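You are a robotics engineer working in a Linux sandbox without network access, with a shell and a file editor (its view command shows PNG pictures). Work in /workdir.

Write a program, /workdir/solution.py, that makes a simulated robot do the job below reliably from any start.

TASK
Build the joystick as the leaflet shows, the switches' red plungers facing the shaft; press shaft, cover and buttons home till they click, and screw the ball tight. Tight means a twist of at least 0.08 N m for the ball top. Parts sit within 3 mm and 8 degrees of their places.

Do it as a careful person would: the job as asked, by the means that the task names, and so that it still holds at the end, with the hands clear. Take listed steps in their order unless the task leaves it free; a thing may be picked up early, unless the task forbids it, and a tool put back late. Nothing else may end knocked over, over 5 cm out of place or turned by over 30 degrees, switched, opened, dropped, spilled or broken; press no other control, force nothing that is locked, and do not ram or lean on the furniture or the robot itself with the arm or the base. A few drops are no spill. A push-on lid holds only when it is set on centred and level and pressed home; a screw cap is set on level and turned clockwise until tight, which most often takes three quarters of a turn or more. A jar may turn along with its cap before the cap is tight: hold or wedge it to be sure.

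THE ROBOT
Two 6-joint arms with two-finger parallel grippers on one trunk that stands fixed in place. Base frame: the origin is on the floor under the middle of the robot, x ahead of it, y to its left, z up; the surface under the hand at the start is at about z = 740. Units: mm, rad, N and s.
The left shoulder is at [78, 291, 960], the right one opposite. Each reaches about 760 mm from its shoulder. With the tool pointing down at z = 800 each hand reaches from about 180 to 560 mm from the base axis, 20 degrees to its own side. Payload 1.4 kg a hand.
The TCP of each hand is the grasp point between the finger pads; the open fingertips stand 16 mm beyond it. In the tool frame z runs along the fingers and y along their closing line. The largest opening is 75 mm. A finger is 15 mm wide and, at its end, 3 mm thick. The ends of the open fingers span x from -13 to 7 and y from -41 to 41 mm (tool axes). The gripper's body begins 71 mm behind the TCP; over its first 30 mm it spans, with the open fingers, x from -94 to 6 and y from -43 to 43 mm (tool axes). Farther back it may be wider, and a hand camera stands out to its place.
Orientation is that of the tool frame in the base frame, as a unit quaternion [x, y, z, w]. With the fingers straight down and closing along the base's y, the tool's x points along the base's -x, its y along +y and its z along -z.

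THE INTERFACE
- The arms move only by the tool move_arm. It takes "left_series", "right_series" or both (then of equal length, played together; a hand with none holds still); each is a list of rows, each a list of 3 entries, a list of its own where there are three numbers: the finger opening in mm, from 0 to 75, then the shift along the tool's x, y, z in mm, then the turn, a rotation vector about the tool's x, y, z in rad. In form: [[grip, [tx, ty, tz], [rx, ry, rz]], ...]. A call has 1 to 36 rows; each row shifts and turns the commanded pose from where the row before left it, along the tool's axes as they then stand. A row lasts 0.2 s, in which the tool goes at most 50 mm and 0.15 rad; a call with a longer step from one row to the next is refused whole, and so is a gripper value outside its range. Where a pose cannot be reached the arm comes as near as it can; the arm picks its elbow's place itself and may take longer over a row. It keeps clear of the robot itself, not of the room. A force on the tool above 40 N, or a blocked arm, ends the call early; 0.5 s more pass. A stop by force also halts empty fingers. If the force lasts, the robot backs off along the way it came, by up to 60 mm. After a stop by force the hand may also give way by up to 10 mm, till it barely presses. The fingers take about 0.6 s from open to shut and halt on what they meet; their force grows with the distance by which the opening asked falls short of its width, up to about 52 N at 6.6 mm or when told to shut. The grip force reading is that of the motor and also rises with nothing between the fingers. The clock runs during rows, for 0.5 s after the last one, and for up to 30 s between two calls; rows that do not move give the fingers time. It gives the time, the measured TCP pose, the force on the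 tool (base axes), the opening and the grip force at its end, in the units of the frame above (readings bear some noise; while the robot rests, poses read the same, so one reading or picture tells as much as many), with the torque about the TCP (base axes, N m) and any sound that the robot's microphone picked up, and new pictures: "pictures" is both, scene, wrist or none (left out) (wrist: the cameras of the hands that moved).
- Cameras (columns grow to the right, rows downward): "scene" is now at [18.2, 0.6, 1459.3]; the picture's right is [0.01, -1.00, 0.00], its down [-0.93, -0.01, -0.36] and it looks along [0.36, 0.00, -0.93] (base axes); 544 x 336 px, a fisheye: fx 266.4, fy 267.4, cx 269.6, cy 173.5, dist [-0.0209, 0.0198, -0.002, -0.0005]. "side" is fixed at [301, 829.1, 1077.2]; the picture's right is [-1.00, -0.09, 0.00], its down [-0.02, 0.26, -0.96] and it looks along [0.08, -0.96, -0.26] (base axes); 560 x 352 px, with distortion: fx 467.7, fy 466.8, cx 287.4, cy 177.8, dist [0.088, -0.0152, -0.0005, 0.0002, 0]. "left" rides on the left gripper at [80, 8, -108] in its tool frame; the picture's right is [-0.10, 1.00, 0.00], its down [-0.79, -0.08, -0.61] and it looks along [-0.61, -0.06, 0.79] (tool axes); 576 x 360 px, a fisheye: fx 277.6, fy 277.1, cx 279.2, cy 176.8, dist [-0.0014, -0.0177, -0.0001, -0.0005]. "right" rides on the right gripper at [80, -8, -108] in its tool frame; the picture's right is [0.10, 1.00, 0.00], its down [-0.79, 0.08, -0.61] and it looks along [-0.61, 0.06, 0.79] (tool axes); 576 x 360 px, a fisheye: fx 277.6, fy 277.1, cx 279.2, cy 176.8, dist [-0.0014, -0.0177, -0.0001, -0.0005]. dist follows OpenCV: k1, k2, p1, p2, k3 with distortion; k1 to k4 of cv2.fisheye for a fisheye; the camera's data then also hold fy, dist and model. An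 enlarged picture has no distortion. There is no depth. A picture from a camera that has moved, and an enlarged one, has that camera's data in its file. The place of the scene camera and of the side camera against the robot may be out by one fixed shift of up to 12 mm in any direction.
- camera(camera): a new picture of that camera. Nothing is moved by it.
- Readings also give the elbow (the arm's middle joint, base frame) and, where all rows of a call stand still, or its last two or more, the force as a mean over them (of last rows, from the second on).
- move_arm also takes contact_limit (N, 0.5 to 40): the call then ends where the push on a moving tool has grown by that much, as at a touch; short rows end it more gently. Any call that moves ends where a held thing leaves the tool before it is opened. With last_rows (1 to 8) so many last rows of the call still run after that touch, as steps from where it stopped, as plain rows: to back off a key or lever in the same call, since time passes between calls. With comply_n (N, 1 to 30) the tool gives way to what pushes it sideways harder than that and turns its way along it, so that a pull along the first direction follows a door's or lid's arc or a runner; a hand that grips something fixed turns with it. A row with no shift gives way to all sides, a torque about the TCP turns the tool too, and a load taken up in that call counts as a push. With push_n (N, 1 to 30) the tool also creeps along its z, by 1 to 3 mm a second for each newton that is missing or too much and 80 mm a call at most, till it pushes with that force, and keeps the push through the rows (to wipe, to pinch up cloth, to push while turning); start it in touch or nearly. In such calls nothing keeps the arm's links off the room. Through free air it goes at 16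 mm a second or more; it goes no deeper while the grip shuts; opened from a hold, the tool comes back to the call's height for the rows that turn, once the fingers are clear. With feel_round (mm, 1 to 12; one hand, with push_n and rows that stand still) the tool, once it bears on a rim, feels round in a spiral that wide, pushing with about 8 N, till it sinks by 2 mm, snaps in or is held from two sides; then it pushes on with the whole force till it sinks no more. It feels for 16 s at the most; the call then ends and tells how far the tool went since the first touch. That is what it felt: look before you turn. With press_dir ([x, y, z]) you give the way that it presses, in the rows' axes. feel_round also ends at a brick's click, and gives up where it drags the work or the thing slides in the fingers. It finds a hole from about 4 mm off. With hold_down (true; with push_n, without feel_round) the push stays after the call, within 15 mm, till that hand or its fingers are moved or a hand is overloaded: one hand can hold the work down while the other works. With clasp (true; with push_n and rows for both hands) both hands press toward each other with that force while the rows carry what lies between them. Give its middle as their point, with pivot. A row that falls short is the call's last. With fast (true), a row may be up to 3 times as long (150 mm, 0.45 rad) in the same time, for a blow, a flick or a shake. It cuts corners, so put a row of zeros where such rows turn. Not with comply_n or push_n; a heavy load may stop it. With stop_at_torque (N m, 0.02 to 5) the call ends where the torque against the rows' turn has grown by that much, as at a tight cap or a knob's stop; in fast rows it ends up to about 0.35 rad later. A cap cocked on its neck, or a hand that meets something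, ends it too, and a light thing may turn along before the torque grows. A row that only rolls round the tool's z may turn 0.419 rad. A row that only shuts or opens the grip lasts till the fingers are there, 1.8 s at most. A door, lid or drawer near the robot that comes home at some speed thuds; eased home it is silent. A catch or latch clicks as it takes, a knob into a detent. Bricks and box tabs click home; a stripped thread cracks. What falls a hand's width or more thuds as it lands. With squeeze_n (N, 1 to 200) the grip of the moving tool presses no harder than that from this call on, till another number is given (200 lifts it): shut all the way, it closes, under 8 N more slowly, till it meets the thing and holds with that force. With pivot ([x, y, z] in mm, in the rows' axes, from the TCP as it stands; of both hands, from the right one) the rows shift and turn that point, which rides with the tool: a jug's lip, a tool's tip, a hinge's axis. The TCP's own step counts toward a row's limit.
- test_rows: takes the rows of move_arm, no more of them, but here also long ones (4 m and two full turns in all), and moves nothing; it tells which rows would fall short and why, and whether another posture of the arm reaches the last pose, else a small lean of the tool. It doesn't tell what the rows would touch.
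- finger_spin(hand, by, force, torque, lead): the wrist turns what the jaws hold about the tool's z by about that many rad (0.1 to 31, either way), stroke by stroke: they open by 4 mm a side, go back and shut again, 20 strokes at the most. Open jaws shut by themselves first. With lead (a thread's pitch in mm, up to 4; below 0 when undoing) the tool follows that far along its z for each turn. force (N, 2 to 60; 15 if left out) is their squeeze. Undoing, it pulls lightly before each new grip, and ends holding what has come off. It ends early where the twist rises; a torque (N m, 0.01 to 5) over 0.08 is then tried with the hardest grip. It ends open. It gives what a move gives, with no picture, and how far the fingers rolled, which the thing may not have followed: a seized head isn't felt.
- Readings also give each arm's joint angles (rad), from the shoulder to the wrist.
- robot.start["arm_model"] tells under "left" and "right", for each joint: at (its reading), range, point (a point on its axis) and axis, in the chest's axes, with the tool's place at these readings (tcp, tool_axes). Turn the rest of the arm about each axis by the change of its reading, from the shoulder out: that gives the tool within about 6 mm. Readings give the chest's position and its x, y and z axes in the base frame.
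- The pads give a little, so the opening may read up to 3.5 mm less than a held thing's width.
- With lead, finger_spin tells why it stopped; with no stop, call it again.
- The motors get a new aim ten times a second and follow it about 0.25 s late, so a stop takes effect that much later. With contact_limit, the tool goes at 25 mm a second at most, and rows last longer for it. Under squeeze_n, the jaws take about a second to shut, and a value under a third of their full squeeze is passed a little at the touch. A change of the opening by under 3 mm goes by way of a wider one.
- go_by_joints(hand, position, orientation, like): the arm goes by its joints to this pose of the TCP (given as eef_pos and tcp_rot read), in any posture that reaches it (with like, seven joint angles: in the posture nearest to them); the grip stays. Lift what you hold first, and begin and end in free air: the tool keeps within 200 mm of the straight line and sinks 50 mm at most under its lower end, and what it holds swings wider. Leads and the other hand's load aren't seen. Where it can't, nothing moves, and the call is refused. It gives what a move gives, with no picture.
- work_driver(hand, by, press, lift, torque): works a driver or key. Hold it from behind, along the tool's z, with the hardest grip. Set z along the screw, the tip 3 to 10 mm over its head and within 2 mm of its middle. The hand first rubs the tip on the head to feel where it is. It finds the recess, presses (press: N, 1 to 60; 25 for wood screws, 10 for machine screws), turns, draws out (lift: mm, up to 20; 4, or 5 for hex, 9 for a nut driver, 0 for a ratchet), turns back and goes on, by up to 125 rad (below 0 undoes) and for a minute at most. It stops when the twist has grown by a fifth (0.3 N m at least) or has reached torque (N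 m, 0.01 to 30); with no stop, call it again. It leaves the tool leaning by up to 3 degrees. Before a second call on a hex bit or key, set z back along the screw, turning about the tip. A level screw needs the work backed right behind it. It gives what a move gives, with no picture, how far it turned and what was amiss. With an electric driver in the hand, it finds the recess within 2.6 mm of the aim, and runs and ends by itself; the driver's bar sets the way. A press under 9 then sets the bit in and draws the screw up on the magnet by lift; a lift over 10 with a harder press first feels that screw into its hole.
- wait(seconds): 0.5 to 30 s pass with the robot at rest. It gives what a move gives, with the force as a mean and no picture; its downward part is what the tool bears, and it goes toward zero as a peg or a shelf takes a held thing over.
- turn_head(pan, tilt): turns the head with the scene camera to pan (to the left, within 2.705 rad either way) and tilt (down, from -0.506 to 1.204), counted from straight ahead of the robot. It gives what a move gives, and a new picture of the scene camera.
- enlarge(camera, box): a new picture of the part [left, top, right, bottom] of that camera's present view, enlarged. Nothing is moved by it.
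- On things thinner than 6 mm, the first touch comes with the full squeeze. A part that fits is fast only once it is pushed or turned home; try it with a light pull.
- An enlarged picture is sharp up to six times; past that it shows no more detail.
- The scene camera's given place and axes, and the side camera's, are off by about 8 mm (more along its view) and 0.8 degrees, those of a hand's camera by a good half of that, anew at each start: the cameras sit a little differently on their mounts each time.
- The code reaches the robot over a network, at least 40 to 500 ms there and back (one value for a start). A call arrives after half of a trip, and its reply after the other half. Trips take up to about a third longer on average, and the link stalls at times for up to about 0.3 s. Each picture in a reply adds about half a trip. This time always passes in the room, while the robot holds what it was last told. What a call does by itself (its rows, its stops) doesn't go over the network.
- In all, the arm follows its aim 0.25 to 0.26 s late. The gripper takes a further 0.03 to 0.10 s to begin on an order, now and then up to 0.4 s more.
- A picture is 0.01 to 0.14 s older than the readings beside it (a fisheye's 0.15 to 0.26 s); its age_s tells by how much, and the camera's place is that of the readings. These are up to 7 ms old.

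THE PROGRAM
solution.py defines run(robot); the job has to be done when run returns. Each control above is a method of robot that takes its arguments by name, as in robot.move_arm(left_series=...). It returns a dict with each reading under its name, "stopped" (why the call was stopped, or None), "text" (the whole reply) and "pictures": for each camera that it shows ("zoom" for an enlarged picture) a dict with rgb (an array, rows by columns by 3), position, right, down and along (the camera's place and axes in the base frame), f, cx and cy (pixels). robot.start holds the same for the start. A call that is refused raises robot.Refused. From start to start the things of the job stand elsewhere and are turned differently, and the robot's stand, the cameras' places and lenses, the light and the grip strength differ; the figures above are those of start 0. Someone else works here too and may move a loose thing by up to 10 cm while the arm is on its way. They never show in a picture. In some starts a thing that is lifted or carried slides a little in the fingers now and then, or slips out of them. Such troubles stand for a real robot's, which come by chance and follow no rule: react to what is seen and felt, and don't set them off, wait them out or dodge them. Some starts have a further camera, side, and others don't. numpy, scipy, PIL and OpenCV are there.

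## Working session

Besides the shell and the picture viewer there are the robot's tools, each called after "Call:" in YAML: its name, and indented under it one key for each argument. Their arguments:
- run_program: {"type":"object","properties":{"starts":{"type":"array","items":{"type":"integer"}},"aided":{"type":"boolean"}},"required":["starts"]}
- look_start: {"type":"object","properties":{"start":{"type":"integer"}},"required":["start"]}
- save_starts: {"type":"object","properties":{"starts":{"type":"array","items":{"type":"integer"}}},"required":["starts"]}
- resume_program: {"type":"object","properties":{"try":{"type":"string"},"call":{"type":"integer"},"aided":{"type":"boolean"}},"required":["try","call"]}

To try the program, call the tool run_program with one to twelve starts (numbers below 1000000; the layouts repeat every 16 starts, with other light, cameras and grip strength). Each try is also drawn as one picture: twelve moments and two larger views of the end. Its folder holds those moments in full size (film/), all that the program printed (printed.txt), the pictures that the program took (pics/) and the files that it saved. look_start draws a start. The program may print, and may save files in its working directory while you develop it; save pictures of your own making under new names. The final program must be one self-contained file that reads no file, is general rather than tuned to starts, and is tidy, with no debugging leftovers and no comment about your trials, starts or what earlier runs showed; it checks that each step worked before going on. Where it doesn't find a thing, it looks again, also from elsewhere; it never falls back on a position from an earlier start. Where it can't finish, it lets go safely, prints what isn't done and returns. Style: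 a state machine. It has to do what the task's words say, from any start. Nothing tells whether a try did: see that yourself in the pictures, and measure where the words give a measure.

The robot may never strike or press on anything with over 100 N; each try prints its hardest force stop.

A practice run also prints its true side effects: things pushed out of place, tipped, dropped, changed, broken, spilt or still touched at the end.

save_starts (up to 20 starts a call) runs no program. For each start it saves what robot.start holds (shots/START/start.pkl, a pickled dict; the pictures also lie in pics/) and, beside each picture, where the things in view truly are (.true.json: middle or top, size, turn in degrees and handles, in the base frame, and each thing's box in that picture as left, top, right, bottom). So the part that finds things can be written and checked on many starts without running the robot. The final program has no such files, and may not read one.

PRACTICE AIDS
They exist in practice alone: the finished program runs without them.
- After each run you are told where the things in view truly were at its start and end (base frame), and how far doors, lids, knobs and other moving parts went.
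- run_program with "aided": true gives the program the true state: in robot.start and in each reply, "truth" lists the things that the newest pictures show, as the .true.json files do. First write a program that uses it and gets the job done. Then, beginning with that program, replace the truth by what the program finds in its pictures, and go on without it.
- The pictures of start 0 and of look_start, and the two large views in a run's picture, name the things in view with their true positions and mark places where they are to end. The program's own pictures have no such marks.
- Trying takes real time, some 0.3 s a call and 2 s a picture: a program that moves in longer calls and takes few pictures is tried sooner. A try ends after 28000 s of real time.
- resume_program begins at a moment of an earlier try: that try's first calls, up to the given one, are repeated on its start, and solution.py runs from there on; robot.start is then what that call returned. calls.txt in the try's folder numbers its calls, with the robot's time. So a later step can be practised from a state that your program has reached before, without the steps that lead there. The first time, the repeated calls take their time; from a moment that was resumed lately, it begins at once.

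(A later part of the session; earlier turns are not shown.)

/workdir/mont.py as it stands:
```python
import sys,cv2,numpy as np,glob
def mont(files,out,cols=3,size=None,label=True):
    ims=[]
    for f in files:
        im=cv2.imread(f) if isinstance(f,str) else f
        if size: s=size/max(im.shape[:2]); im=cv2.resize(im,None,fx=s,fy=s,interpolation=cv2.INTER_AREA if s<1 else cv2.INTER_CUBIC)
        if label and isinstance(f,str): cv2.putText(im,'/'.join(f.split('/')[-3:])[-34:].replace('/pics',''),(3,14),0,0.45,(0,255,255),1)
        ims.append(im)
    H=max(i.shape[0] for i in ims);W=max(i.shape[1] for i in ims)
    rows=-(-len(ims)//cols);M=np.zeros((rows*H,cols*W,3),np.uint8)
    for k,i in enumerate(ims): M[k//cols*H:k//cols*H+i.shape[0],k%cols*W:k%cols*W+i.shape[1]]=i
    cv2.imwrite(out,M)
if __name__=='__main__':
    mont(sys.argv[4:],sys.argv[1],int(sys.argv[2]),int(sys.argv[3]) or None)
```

```bash
cd /workdir; for s in 129 131 134; do echo "#### $s"; grep "Trouble\| hunt \| fallen \| tip \| plan .*True\|Not done\|built" runs/042_start$s/printed.txt | sed 's/  */ /g' | cut -c1-125; done
```

```text
#### 129
Trouble in carry: TEST DROP
114 hunt switch 0.84 288 [414.8 -20.1 738.9] 0 [408.3 -16.4 749. ]
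118 fallen switch [412.9 -19.1 738.8] 0 [-150.7 -55.3 -24.5 -0.1 0. -123.9]
Trouble in insert: TEST DROP
212 hunt switch 0.7 236 [325. 104.5 774.9] 180 [331.3 104.1 771.6]
213 hunt switch 0.64 233 [352.8 116.4 787.4] 67 [370.5 107.8 781.7]
214 hunt switch 0.62 274 [369.7 111.8 774.5] 8 [358.4 110.1 781.7]
220 fallen switch [324. 104.2 775. ] 180 [ 1.4 -0.4 10.8 0.1 -179.8 -0.1]
252 plan switch 3 switch right [0. 2.1 5.5] -0.82 15.19 [324. 104.2 775. ] True -0.15 1.0
Trouble in fetch: the switch is not where it was
281 hunt switch 0.88 282 [324.2 104.9 765.1] 1 [333.5 105.1 771.7]
287 fallen switch [323.4 104.6 765.1] 0 [ 0.8 -0.5 0.9 0.1 0.2 0.3]
294 plan switch 4 switch left (-2.9, 0, 8) -0.0 4.56 [219.1 44. 740.1] True 0.0 1.0
Trouble in fetch: TEST DROP
Trouble in fetch: TEST DROP
Trouble in peer: TEST DROP
Trouble in carry: TEST DROP
576 hunt button 0.63 171 [412. 128.3 783.3] 46 [403.6 128.5 793.4]
580 fallen button [412.1 130.3 783.3] 45 [ 2.1 -6.7 15.1 -44.9 -8. -5. ]
583 plan button 1 button left [ 0. 0. 18.7] -0.58 2.66 [412.1 130.3 783.3] True 0.0 1.0
602 tip 1 [-1.1 -0.5 0.6 -0.5 0.3 0. ]
618 hunt button 0.79 166 [329.1 277.6 738.5] 1 [328.2 277.1 760. ]
622 fallen button [328.4 278.2 738.3] 1 [153.9 68.9 -30.4 0.3 -0.3 -2.9]
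Trouble in fetch: TEST DROP
Trouble in carry: TEST DROP
748 hunt sleeve 0.65 228 [379.6 5.3 767.5] 116 [353.9 13.3 763. ]
749 hunt sleeve 0.59 109 [347.4 103. 795.6] 0 [354.4 96.2 806.9]
750 hunt sleeve 0.49 181 [424. 129.4 792.1] 55 [430.4 133.1 794. ]
751 hunt sleeve 0.43 180 [334.6 111.3 827.8] 176 [329.3 115.3 806.9]
759 hunt sleeve 0.41 217 [342.7 4.1 766.2] 94 [355.8 6.9 765.2]
760 hunt sleeve 0.58 181 [342. 98.5 814.6] 139 [353.2 111.7 805.5]
761 hunt sleeve 0.94 64 [312.8 234.6 750.4] 75 [331.4 230.1 745. ]
762 hunt sleeve 0.67 112 [485.1 145.3 753.4] 123 [476.2 137.6 745. ]
770 hunt sleeve 0.59 142 [376.5 1.2 760.3] 81 [362.9 12.4 760.4]
771 hunt sleeve 0.58 178 [352.4 108.3 817.3] 138 [340.5 94.9 806.5]
772 hunt sleeve 0.95 19 [210.9 61. 765.3] 169 [224.5 68.9 745. ]
773 hunt sleeve 0.47 185 [354.8 113.8 825. ] 166 [360. 119.4 806.5]
783 hunt sleeve 0.23 274 [273.7 138. 794.5] 67 [288.9 147.2 794.5]
784 hunt sleeve 0.29 286 [328. 55.4 786.5] 49 [324.8 48.6 794.5]
785 hunt sleeve 0.56 178 [339.8 107. 813.3] 176 [329.9 111.3 794.5]
786 hunt sleeve 0.59 61 [387.6 81. 774.1] 2 [389.1 76.2 794.5]
794 hunt sleeve 0.34 311 [328. 136.7 793.5] 121 [317.2 156.6 780.1]
795 hunt sleeve 0.33 329 [355. 141.3 798.5] 121 [354.4 157.5 778.1]
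796 hunt sleeve 0.79 116 [346.3 53.7 786.3] 75 [365.4 51.3 792.6]
805 hunt sleeve 1.0 120 [288.9 372.5 744. ] 76 [276.8 359.3 745. ]
Trouble in seek: the sleeve is not found
Trouble in fetch: the sleeve is not where it was
879 hunt sleeve 0.49 284 [364.7 25.8 754.6] 58 [358.4 12.9 761.7]
880 hunt sleeve 0.0 0 [364.2 109.7 811.2] 140 [354.4 102.7 795. ]
881 hunt sleeve 0.46 245 [616.8 46.3 768.8] 143 [612.7 58. 745. ]
882 hunt sleeve 0.48 305 [383.8 -27.1 759.9] 105 [375.8 -20.7 763.7]
892 hunt sleeve 0.0 0 [361.3 -34.2 744.5] 42 [369. -18.3 764. ]
893 hunt sleeve 0.63 282 [356.8 35.3 780.2] 63 [355.2 46.7 774.6]
894 hunt sleeve 0.33 341 [419. 40.8 785.5] 90 [406.5 49.3 778.8]
895 hunt sleeve 0.44 243 [621.7 32.9 762.8] 139 [602.4 35.8 745. ]
906 hunt sleeve 0.47 252 [407.4 49.8 781.9] 57 [398. 49.2 793.5]
907 hunt sleeve 0.48 332 [429.1 75.6 750. ] 109 [436.4 74.4 757.7]
908 hunt sleeve 0.73 337 [441.3 128.9 783.9] 71 [432.4 128.6 793.5]
909 hunt sleeve 0.55 272 [440.4 155.2 784.9] 71 [426.7 158. 785.1]
917 hunt sleeve 0.56 310 [348.5 0.7 762.4] 117 [372.8 2.9 763.5]
918 hunt sleeve 0.52 164 [433.4 118.1 792.3] 81 [424.1 106.6 792.5]
919 hunt sleeve 1.0 121 [562.8 143. 740.7] 77 [579.9 134.8 745. ]
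927 hunt sleeve 0.49 95 [383.3 10.7 772.4] 148 [381.7 11. 762.9]
928 hunt sleeve 0.34 318 [440.7 77.4 763.3] 68 [436.8 75.2 768. ]
929 hunt sleeve 1.0 121 [487.1 -93.7 749.3] 83 [505.2 -84.2 745. ]
938 hunt sleeve 0.99 121 [285.4 370.1 745.4] 76 [273.2 356. 745. ]
955 hunt sleeve 0.62 278 [ 275.6 -380. 744.3] 83 [ 256.3 -382.9 745. ]
956 hunt sleeve 0.7 20 [ 360.7 -233.3 748.2] 68 [ 334.6 -236.1 745. ]
957 hunt sleeve 0.75 114 [ 139.9 -159.4 742.3] 82 [ 155.5 -170.3 745. ]
Trouble in seek: the sleeve is not found
Trouble in fetch: the sleeve is not where it was
Trouble in choose: no sleeve is found
1063 hunt sleeve 0.57 239 [380.2 10.8 771.3] 113 [355.5 14.4 763.1]
1064 hunt sleeve 0.61 193 [345.3 105.6 815.7] 161 [354.2 98. 806.9]
1065 hunt sleeve 0.69 123 [381. -17.8 756.7] 67 [389.5 -18.6 752.7]
1066 hunt sleeve 0.88 120 [500.6 101.6 749.8] 83 [491.3 118. 745. ]
1074 hunt sleeve 0.56 326 [380.9 1. 770.3] 107 [355.8 6.4 765.2]
1075 hunt sleeve 0.72 210 [346.6 103. 799.9] 3 [352.2 102.4 805.7]
1076 hunt sleeve 1.0 120 [481.5 153.2 750.5] 80 [487.4 139.3 745. ]
1077 hunt sleeve 0.63 131 [351.1 227. 741.8] 82 [342.5 230.5 745. ]
1081 fallen sleeve [346. 102.3 800.8] 3 [ 0.3 -0.7 -1.6 1.3 2.1 -2.8]
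Trouble in carry: TEST DROP
The joystick is built.
#### 131
Trouble in carry: TEST DROP
109 hunt switch 0.56 273 [465.9 46.1 788.3] 62 [461.9 38.1 781.4]
120 hunt switch 0.65 281 [509.5 -21.1 747. ] 137 [511.9 -29.4 749. ]
121 hunt switch 0.49 245 [467.2 33.8 784.6] 124 [464.5 31.9 780.7]
132 hunt switch 0.68 241 [454.3 34.4 774.4] 179 [461. 35. 779.7]
136 fallen switch [453.6 35.9 773.7] 179 [ -24.7 -25.6 10.1 126.6 -127.4 -0.5]
143 plan switch 2 switch left [-2.9 0. 5.5] -0.83 14.41 [453.6 35.9 773.7] True 0.0 1.0
Trouble in fetch: the switch is not where it was
170 hunt switch 0.75 273 [508.3 -18.5 750. ] 179 [511.2 -26.5 749. ]
174 fallen switch [508.1 -18.8 749.3] 180 [ 38.2 18.8 -14.2 15.8 -179.2 -0.2]
174 plan switch 2 switch right [0. 2.1 5.5] -0.82 14.52 [508.1 -18.8 749.3] True 0.0 1.0
196 tip 98 [ 0.1 -1.1 0.7 -0.5 0.1 -0.1]
216 hunt switch 0.76 339 [393.7 -79.5 752.2] 90 [404.5 -76.4 749. ]
220 fallen switch [393.8 -82.3 752.8] 90 [ 80.7 -102.9 -11.4 -79.7 49.8 -49.4]
220 plan switch 2 switch right [0. 2.1 5.5] 0.96 4.32 [393.8 -82.3 752.8] True -0.15 1.0
241 tip 8 [ 0.9 0.2 1.6 0. -0.2 -0.1]
258 hunt switch 0.87 302 [378.6 132. 740.1] 0 [370.6 136.3 749. ]
262 fallen switch [378. 131.9 740.2] 0 [-133. -81.7 -23.5 0.7 -0.2 49.9]
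292 plan switch 3 switch left (-2.9, 0, 8) 0.7 9.03 [651.6 67.9 739.8] True -0.15 1.0
346 plan switch 4 switch right (-2.9, 0, 8) 0.55 8.59 [ 623.6 -101.7 739.8] True -0.3 1.0
Trouble in fetch: TEST DROP
Trouble in align: TEST DROP
Trouble in carry: TEST DROP
522 hunt ring 0.0 0 [190. 253.1 743.1] 47 [201.4 259.6 752. ]
523 hunt ring 0.66 186 [400.6 273.4 782.4] 89 [395.2 276.6 780.3]
524 hunt ring 0.97 175 [332.2 235.4 738.6] 1 [331.8 235.2 752. ]
528 fallen ring [331.9 235.3 739. ] 0 [-216. -108.1 -26.2 0.8 -0.3 5. ]
Trouble in peer: TEST DROP
Trouble in fetch: TEST DROP
670 hunt button 0.8 164 [301. 94.1 739.7] 0 [299.9 93.5 760. ]
676 fallen button [300.6 94.1 740.2] 0 [-104.7 -101.4 -27.7 0. 0. 4.8]
Trouble in carry: TEST DROP
766 hunt button 0.45 256 [243.1 -93. 764.2] 91 [ 238.4 -105.1 760. ]
783 hunt button 0.79 33 [259.7 -31.6 765.9] 89 [248.6 -21.6 760. ]
Trouble in seek: the button is not found
Trouble in choose: no button is found
861 hunt button 0.95 82 [413.9 52.9 790.8] 179 [426.5 56.4 792.3]
865 fallen button [413. 53.5 790.6] 180 [ -1.1 2.5 22.3 80.4 160.7 0. ]
Trouble in choose: no hand can bring the button to its place
883 hunt button 0.51 134 [417.5 60.4 777.4] 5 [419.4 55.5 792.3]
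897 hunt button 0.56 136 [405.5 56.6 780. ] 1 [409.9 55. 792.5]
907 hunt button 0.48 136 [418.9 10.6 776.7] 8 [415.7 12. 801.8]
Trouble in seek: the button is not found
Trouble in choose: no button is found
976 hunt button 0.98 82 [413.7 52.6 791.1] 179 [426.8 56.2 792.5]
980 fallen button [413. 53.2 791. ] 180 [ -1.1 2.4 22.3 119.1 134.4 0. ]
Trouble in choose: no hand can bring the button to its place
Not done: button 2, sleeve, ball
#### 134
Trouble in insert: TEST DROP
Trouble in carry: TEST DROP
191 hunt switch 0.83 225 [419.6 70.7 729.1] 64 [419.6 65.4 749. ]
199 hunt switch 0.76 246 [420.7 62.9 752. ] 90 [413.1 60.8 749. ]
206 fallen switch [420.2 62.9 753.6] 90 [-55. -15.6 -9.9 29.5 86.5 -13.9]
206 plan switch 4 switch right [-2.9 0. 5.5] -0.72 5.84 [420.2 62.9 753.6] True 0.3 1.0
Trouble in fetch: the switch is not where it was
223 plan switch 4 switch right [-2.9 0. 5.5] -0.76 6.06 [419. 63.5 753.6] True 0.0 1.0
Trouble in fetch: the switch is not where it was
247 hunt switch 0.84 331 [413.3 55. 748.8] 90 [414. 58.2 749. ]
251 fallen switch [412.3 58.4 749.3] 90 [-49. -21.3 -14.7 -21.1 -87.3 -22.1]
251 plan switch 4 switch left [-2.9 0. 5.5] -1.15 6.58 [412.3 58.4 749.3] True 0.0 1.0
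268 tip 31 [-1.2 -0.7 0.6 -0.2 0.2 0.1]
279 hunt switch 0.78 338 [377.8 298.1 740.6] 1 [377.7 304. 749. ]
283 fallen switch [377.6 297.8 740.2] 0 [-288.5 -57.8 -21.9 -0.5 0.7 -179.1]
Trouble in align: TEST DROP
Trouble in fetch: the ring is not where it was
Trouble in fetch: TEST DROP
Trouble in peer: TEST DROP
Trouble in carry: TEST DROP
583 hunt button 0.0 0 [232.7 8.1 751.2] 74 [250.7 12.9 760. ]
590 hunt button 0.36 266 [236.2 13.9 763. ] 124 [258.3 10.3 760. ]
600 hunt button 0.49 186 [247.1 14.9 768.9] 129 [259.6 15.7 760. ]
609 hunt button 0.45 269 [211.8 14.8 756.2] 82 [236.3 16.6 760. ]
Trouble in seek: the button is not found
Trouble in choose: no button is found
Trouble in choose: no button is found
745 hunt button 0.98 82 [372.8 5.8 791.4] 178 [373.7 6.5 792.9]
749 fallen button [373.5 5.7 792.6] 179 [ 0.6 1.5 23.9 134.6 -118.2 -0. ]
Trouble in choose: no hand can bring the button to its place
766 hunt button 0.58 262 [250.1 18.1 752.4] 76 [248.2 19.2 760. ]
767 hunt button 0.57 133 [376.4 12.8 781.6] 2 [377.6 7.9 792.6]
775 hunt button 0.0 0 [225.4 3.5 750.2] 69 [240.3 16.8 760. ]
785 hunt button 0.65 136 [260.9 7.9 781. ] 137 [249.2 14.6 760. ]
798 hunt button 0.46 252 [369.4 -43.1 809.1] 136 [371.3 -34.8 803. ]
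799 hunt button 0.85 20 [250. 31. 759.9] 102 [242.3 17.6 760. ]
808 hunt button 0.43 247 [241.7 19.3 770.7] 142 [235.4 17. 760. ]
Trouble in seek: the button is not found
Trouble in choose: no button is found
868 hunt button 0.58 134 [373.4 11.2 780.2] 5 [374. 6. 792.7]
885 hunt button 0.92 86 [375.5 6.7 793.2] 180 [390.1 9.1 793.1]
889 fallen button [374.5 6.2 792.8] 179 [ 0.1 2.4 24. 148.7 -100.2 -0.1]
Trouble in choose: no hand can bring the button to its place
906 hunt button 0.55 262 [251.5 18.3 753.6] 75 [249.2 19.3 760. ]
907 hunt button 0.57 135 [377.2 13.7 782.3] 1 [377.6 8. 792.6]
915 hunt button 0.0 0 [226.3 3.5 750.2] 69 [241.2 16.8 760. ]
925 hunt button 0.59 138 [236.2 15.3 762.2] 100 [250. 14.8 760. ]
934 fallen button [224. 14.4 761.5] 100 [ -8.1 -148.2 -7. -99.2 -14.8 -3.9]
939 plan button 2 button left [ 0. 0. 18.7] 1.53 5.46 [224. 14.4 761.5] True 0.0 1.0
Trouble in fetch: the button is not where it was
Not done: button 2, sleeve, ball
```

```bash
cd /workdir; sed -n 100,120p runs/042_start133/printed.txt | cut -c1-330; cd runs/042_start133; ls v1[5-9]*jpg v2[01]*jpg; python3 ../../mont.py ../../pics/m.png 4 400 $(ls v1[5-9]*survey.jpg v2[01]*survey.jpg v25*survey.jpg v26*survey.jpg| head -8)
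```

```text
148 grip 30.7 33.8
== choose_again call 152 clock 319 real 458
== set_down call 152 clock 319 real 458
158 tip 96 [-2.9  1.8 -0.8  0.7  0.7 -0.1]
== choose call 162 clock 350 real 495
== seek call 162 clock 350 real 495
168 survey []
174 survey []
180 survey []
Trouble in seek: the switch is not found
== recover call 180 clock 375 real 539
   T ('k base', 354, -82, 756, -90, 0) ('switch', 347, -79, 769, 90, 0) ('switch', 371, -302, 749, 165, 90) ('switch', 479, -50, 745, 124, 0) ('switch', 367, -105, 769, -179, 0) ('r ring', 238, -224, 746, 55, 0) ('sleeve', 321, -314, 756, 18, 0) (' shaft', 432, -186, 791, -87, 0) (' cover', 434, 70, 764, -123, 0) ('button', 301,
== survey call 180 clock 375 real 539
190 survey ['switch']
== look_around call 190 clock 386 real 568
196 survey ['switch']
205 survey ['switch']
214 survey ['switch']
223 survey ['switch']
== sight call 223 clock 441 real 640
== choose call 223 clock 441 real 640
v168_survey.jpg
v174_survey.jpg
v180_survey.jpg
v190_survey.jpg
v196_survey.jpg
v205_survey.jpg
v214_survey.jpgls: cannot access 'v25*survey.jpg': No such file or directory
```

View /workdir/pics/m.png

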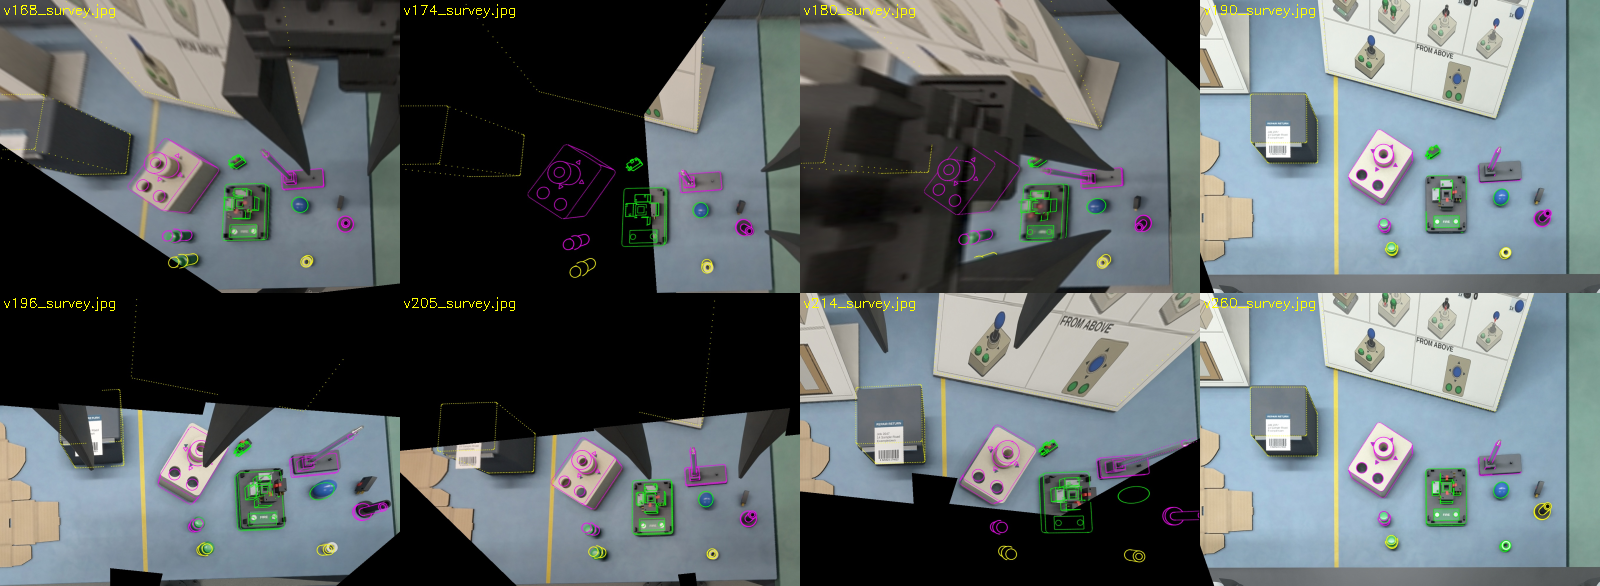

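```bash
cd /workdir && ls && cat final.sh && cat build.sh && wc -l src/*.py
```

```text
__pycache__
an1.py
an10.py
an11.py
an12.py
an2.py
an3.py
an4.py
an5.py
an6.py
an7.py
an8.py
an9.py
b1.py
b2.py
build.sh
bundle.py
cal1.py
cal2.pkl
cal2.py
cal3.pkl
cal3.py
cal4.py
cal5.py
cal6.pkl
cal6.py
cal7.py
cal8.py
cal9.pkl
cal9.py
dev.py
dev0.py
dr0.py
dump.py
ed.py
exp_a.py
exp_arm.py
final.sh
final_v1.py
go.py
go0.py
go1.py
head.txt
hooks.py
hu1.py
hu2.py
kin.py
kin0.py
ld1.py
ld2.py
ld3.py
ld4.py
lib0.py
lib1.py
mont.py
p1.py
p2.py
p3.py
pics
pl1.py
pl2.py
pl3.py
pl4.py
pl5.py
pl6.py
rep.sh
runs
shots
solution.py
src
src_v1
src_v2
src_v3
src_v4
src_v5
start0
sv1.py
sv2.py
sv3.py
sv4.py
sv5.py
sv6.py
t1.py
t2.py
t3.py
tail.txt
#!/bin/bash
cd /workdir; python3 - <<'P'
import glob
parts=[''.join(l for l in open(f) if not l.rstrip().endswith('#D')) for f in sorted(glob.glob('src/[a-z]_*.py'))]
s=open('head.txt').read()+'\n'+'\n\n'.join(parts+[open('tail.txt').read()])
open('solution.py','w').write(s)
P
python3 -m py_compile solution.py; wc solution.py; awk 'length>100{print FILENAME": "FNR": "length}' solution.py; grep -n "log(\|#D\|DEG\|truth\|checkpoint\|open(" solution.py | grep -v "np.log("
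#!/bin/bash
# usage: build.sh [extra files]
cd /workdir; python3 - "$@" <<'P'
import sys,glob
open('solution.py','w').write('\n\n'.join(open(f).read() for f in sorted(glob.glob('src/[a-z]_*.py'))+sys.argv[1:]))
P
python3 -m py_compile solution.py
   248 src/a_geom.py
   130 src/b_kin.py
   221 src/c_parts.py
   280 src/d_vision.py
   322 src/e_world.py
   370 src/f_plan.py
   249 src/g_arm.py
   141 src/h_eyes.py
   629 src/i_job.py
  2590 total
```

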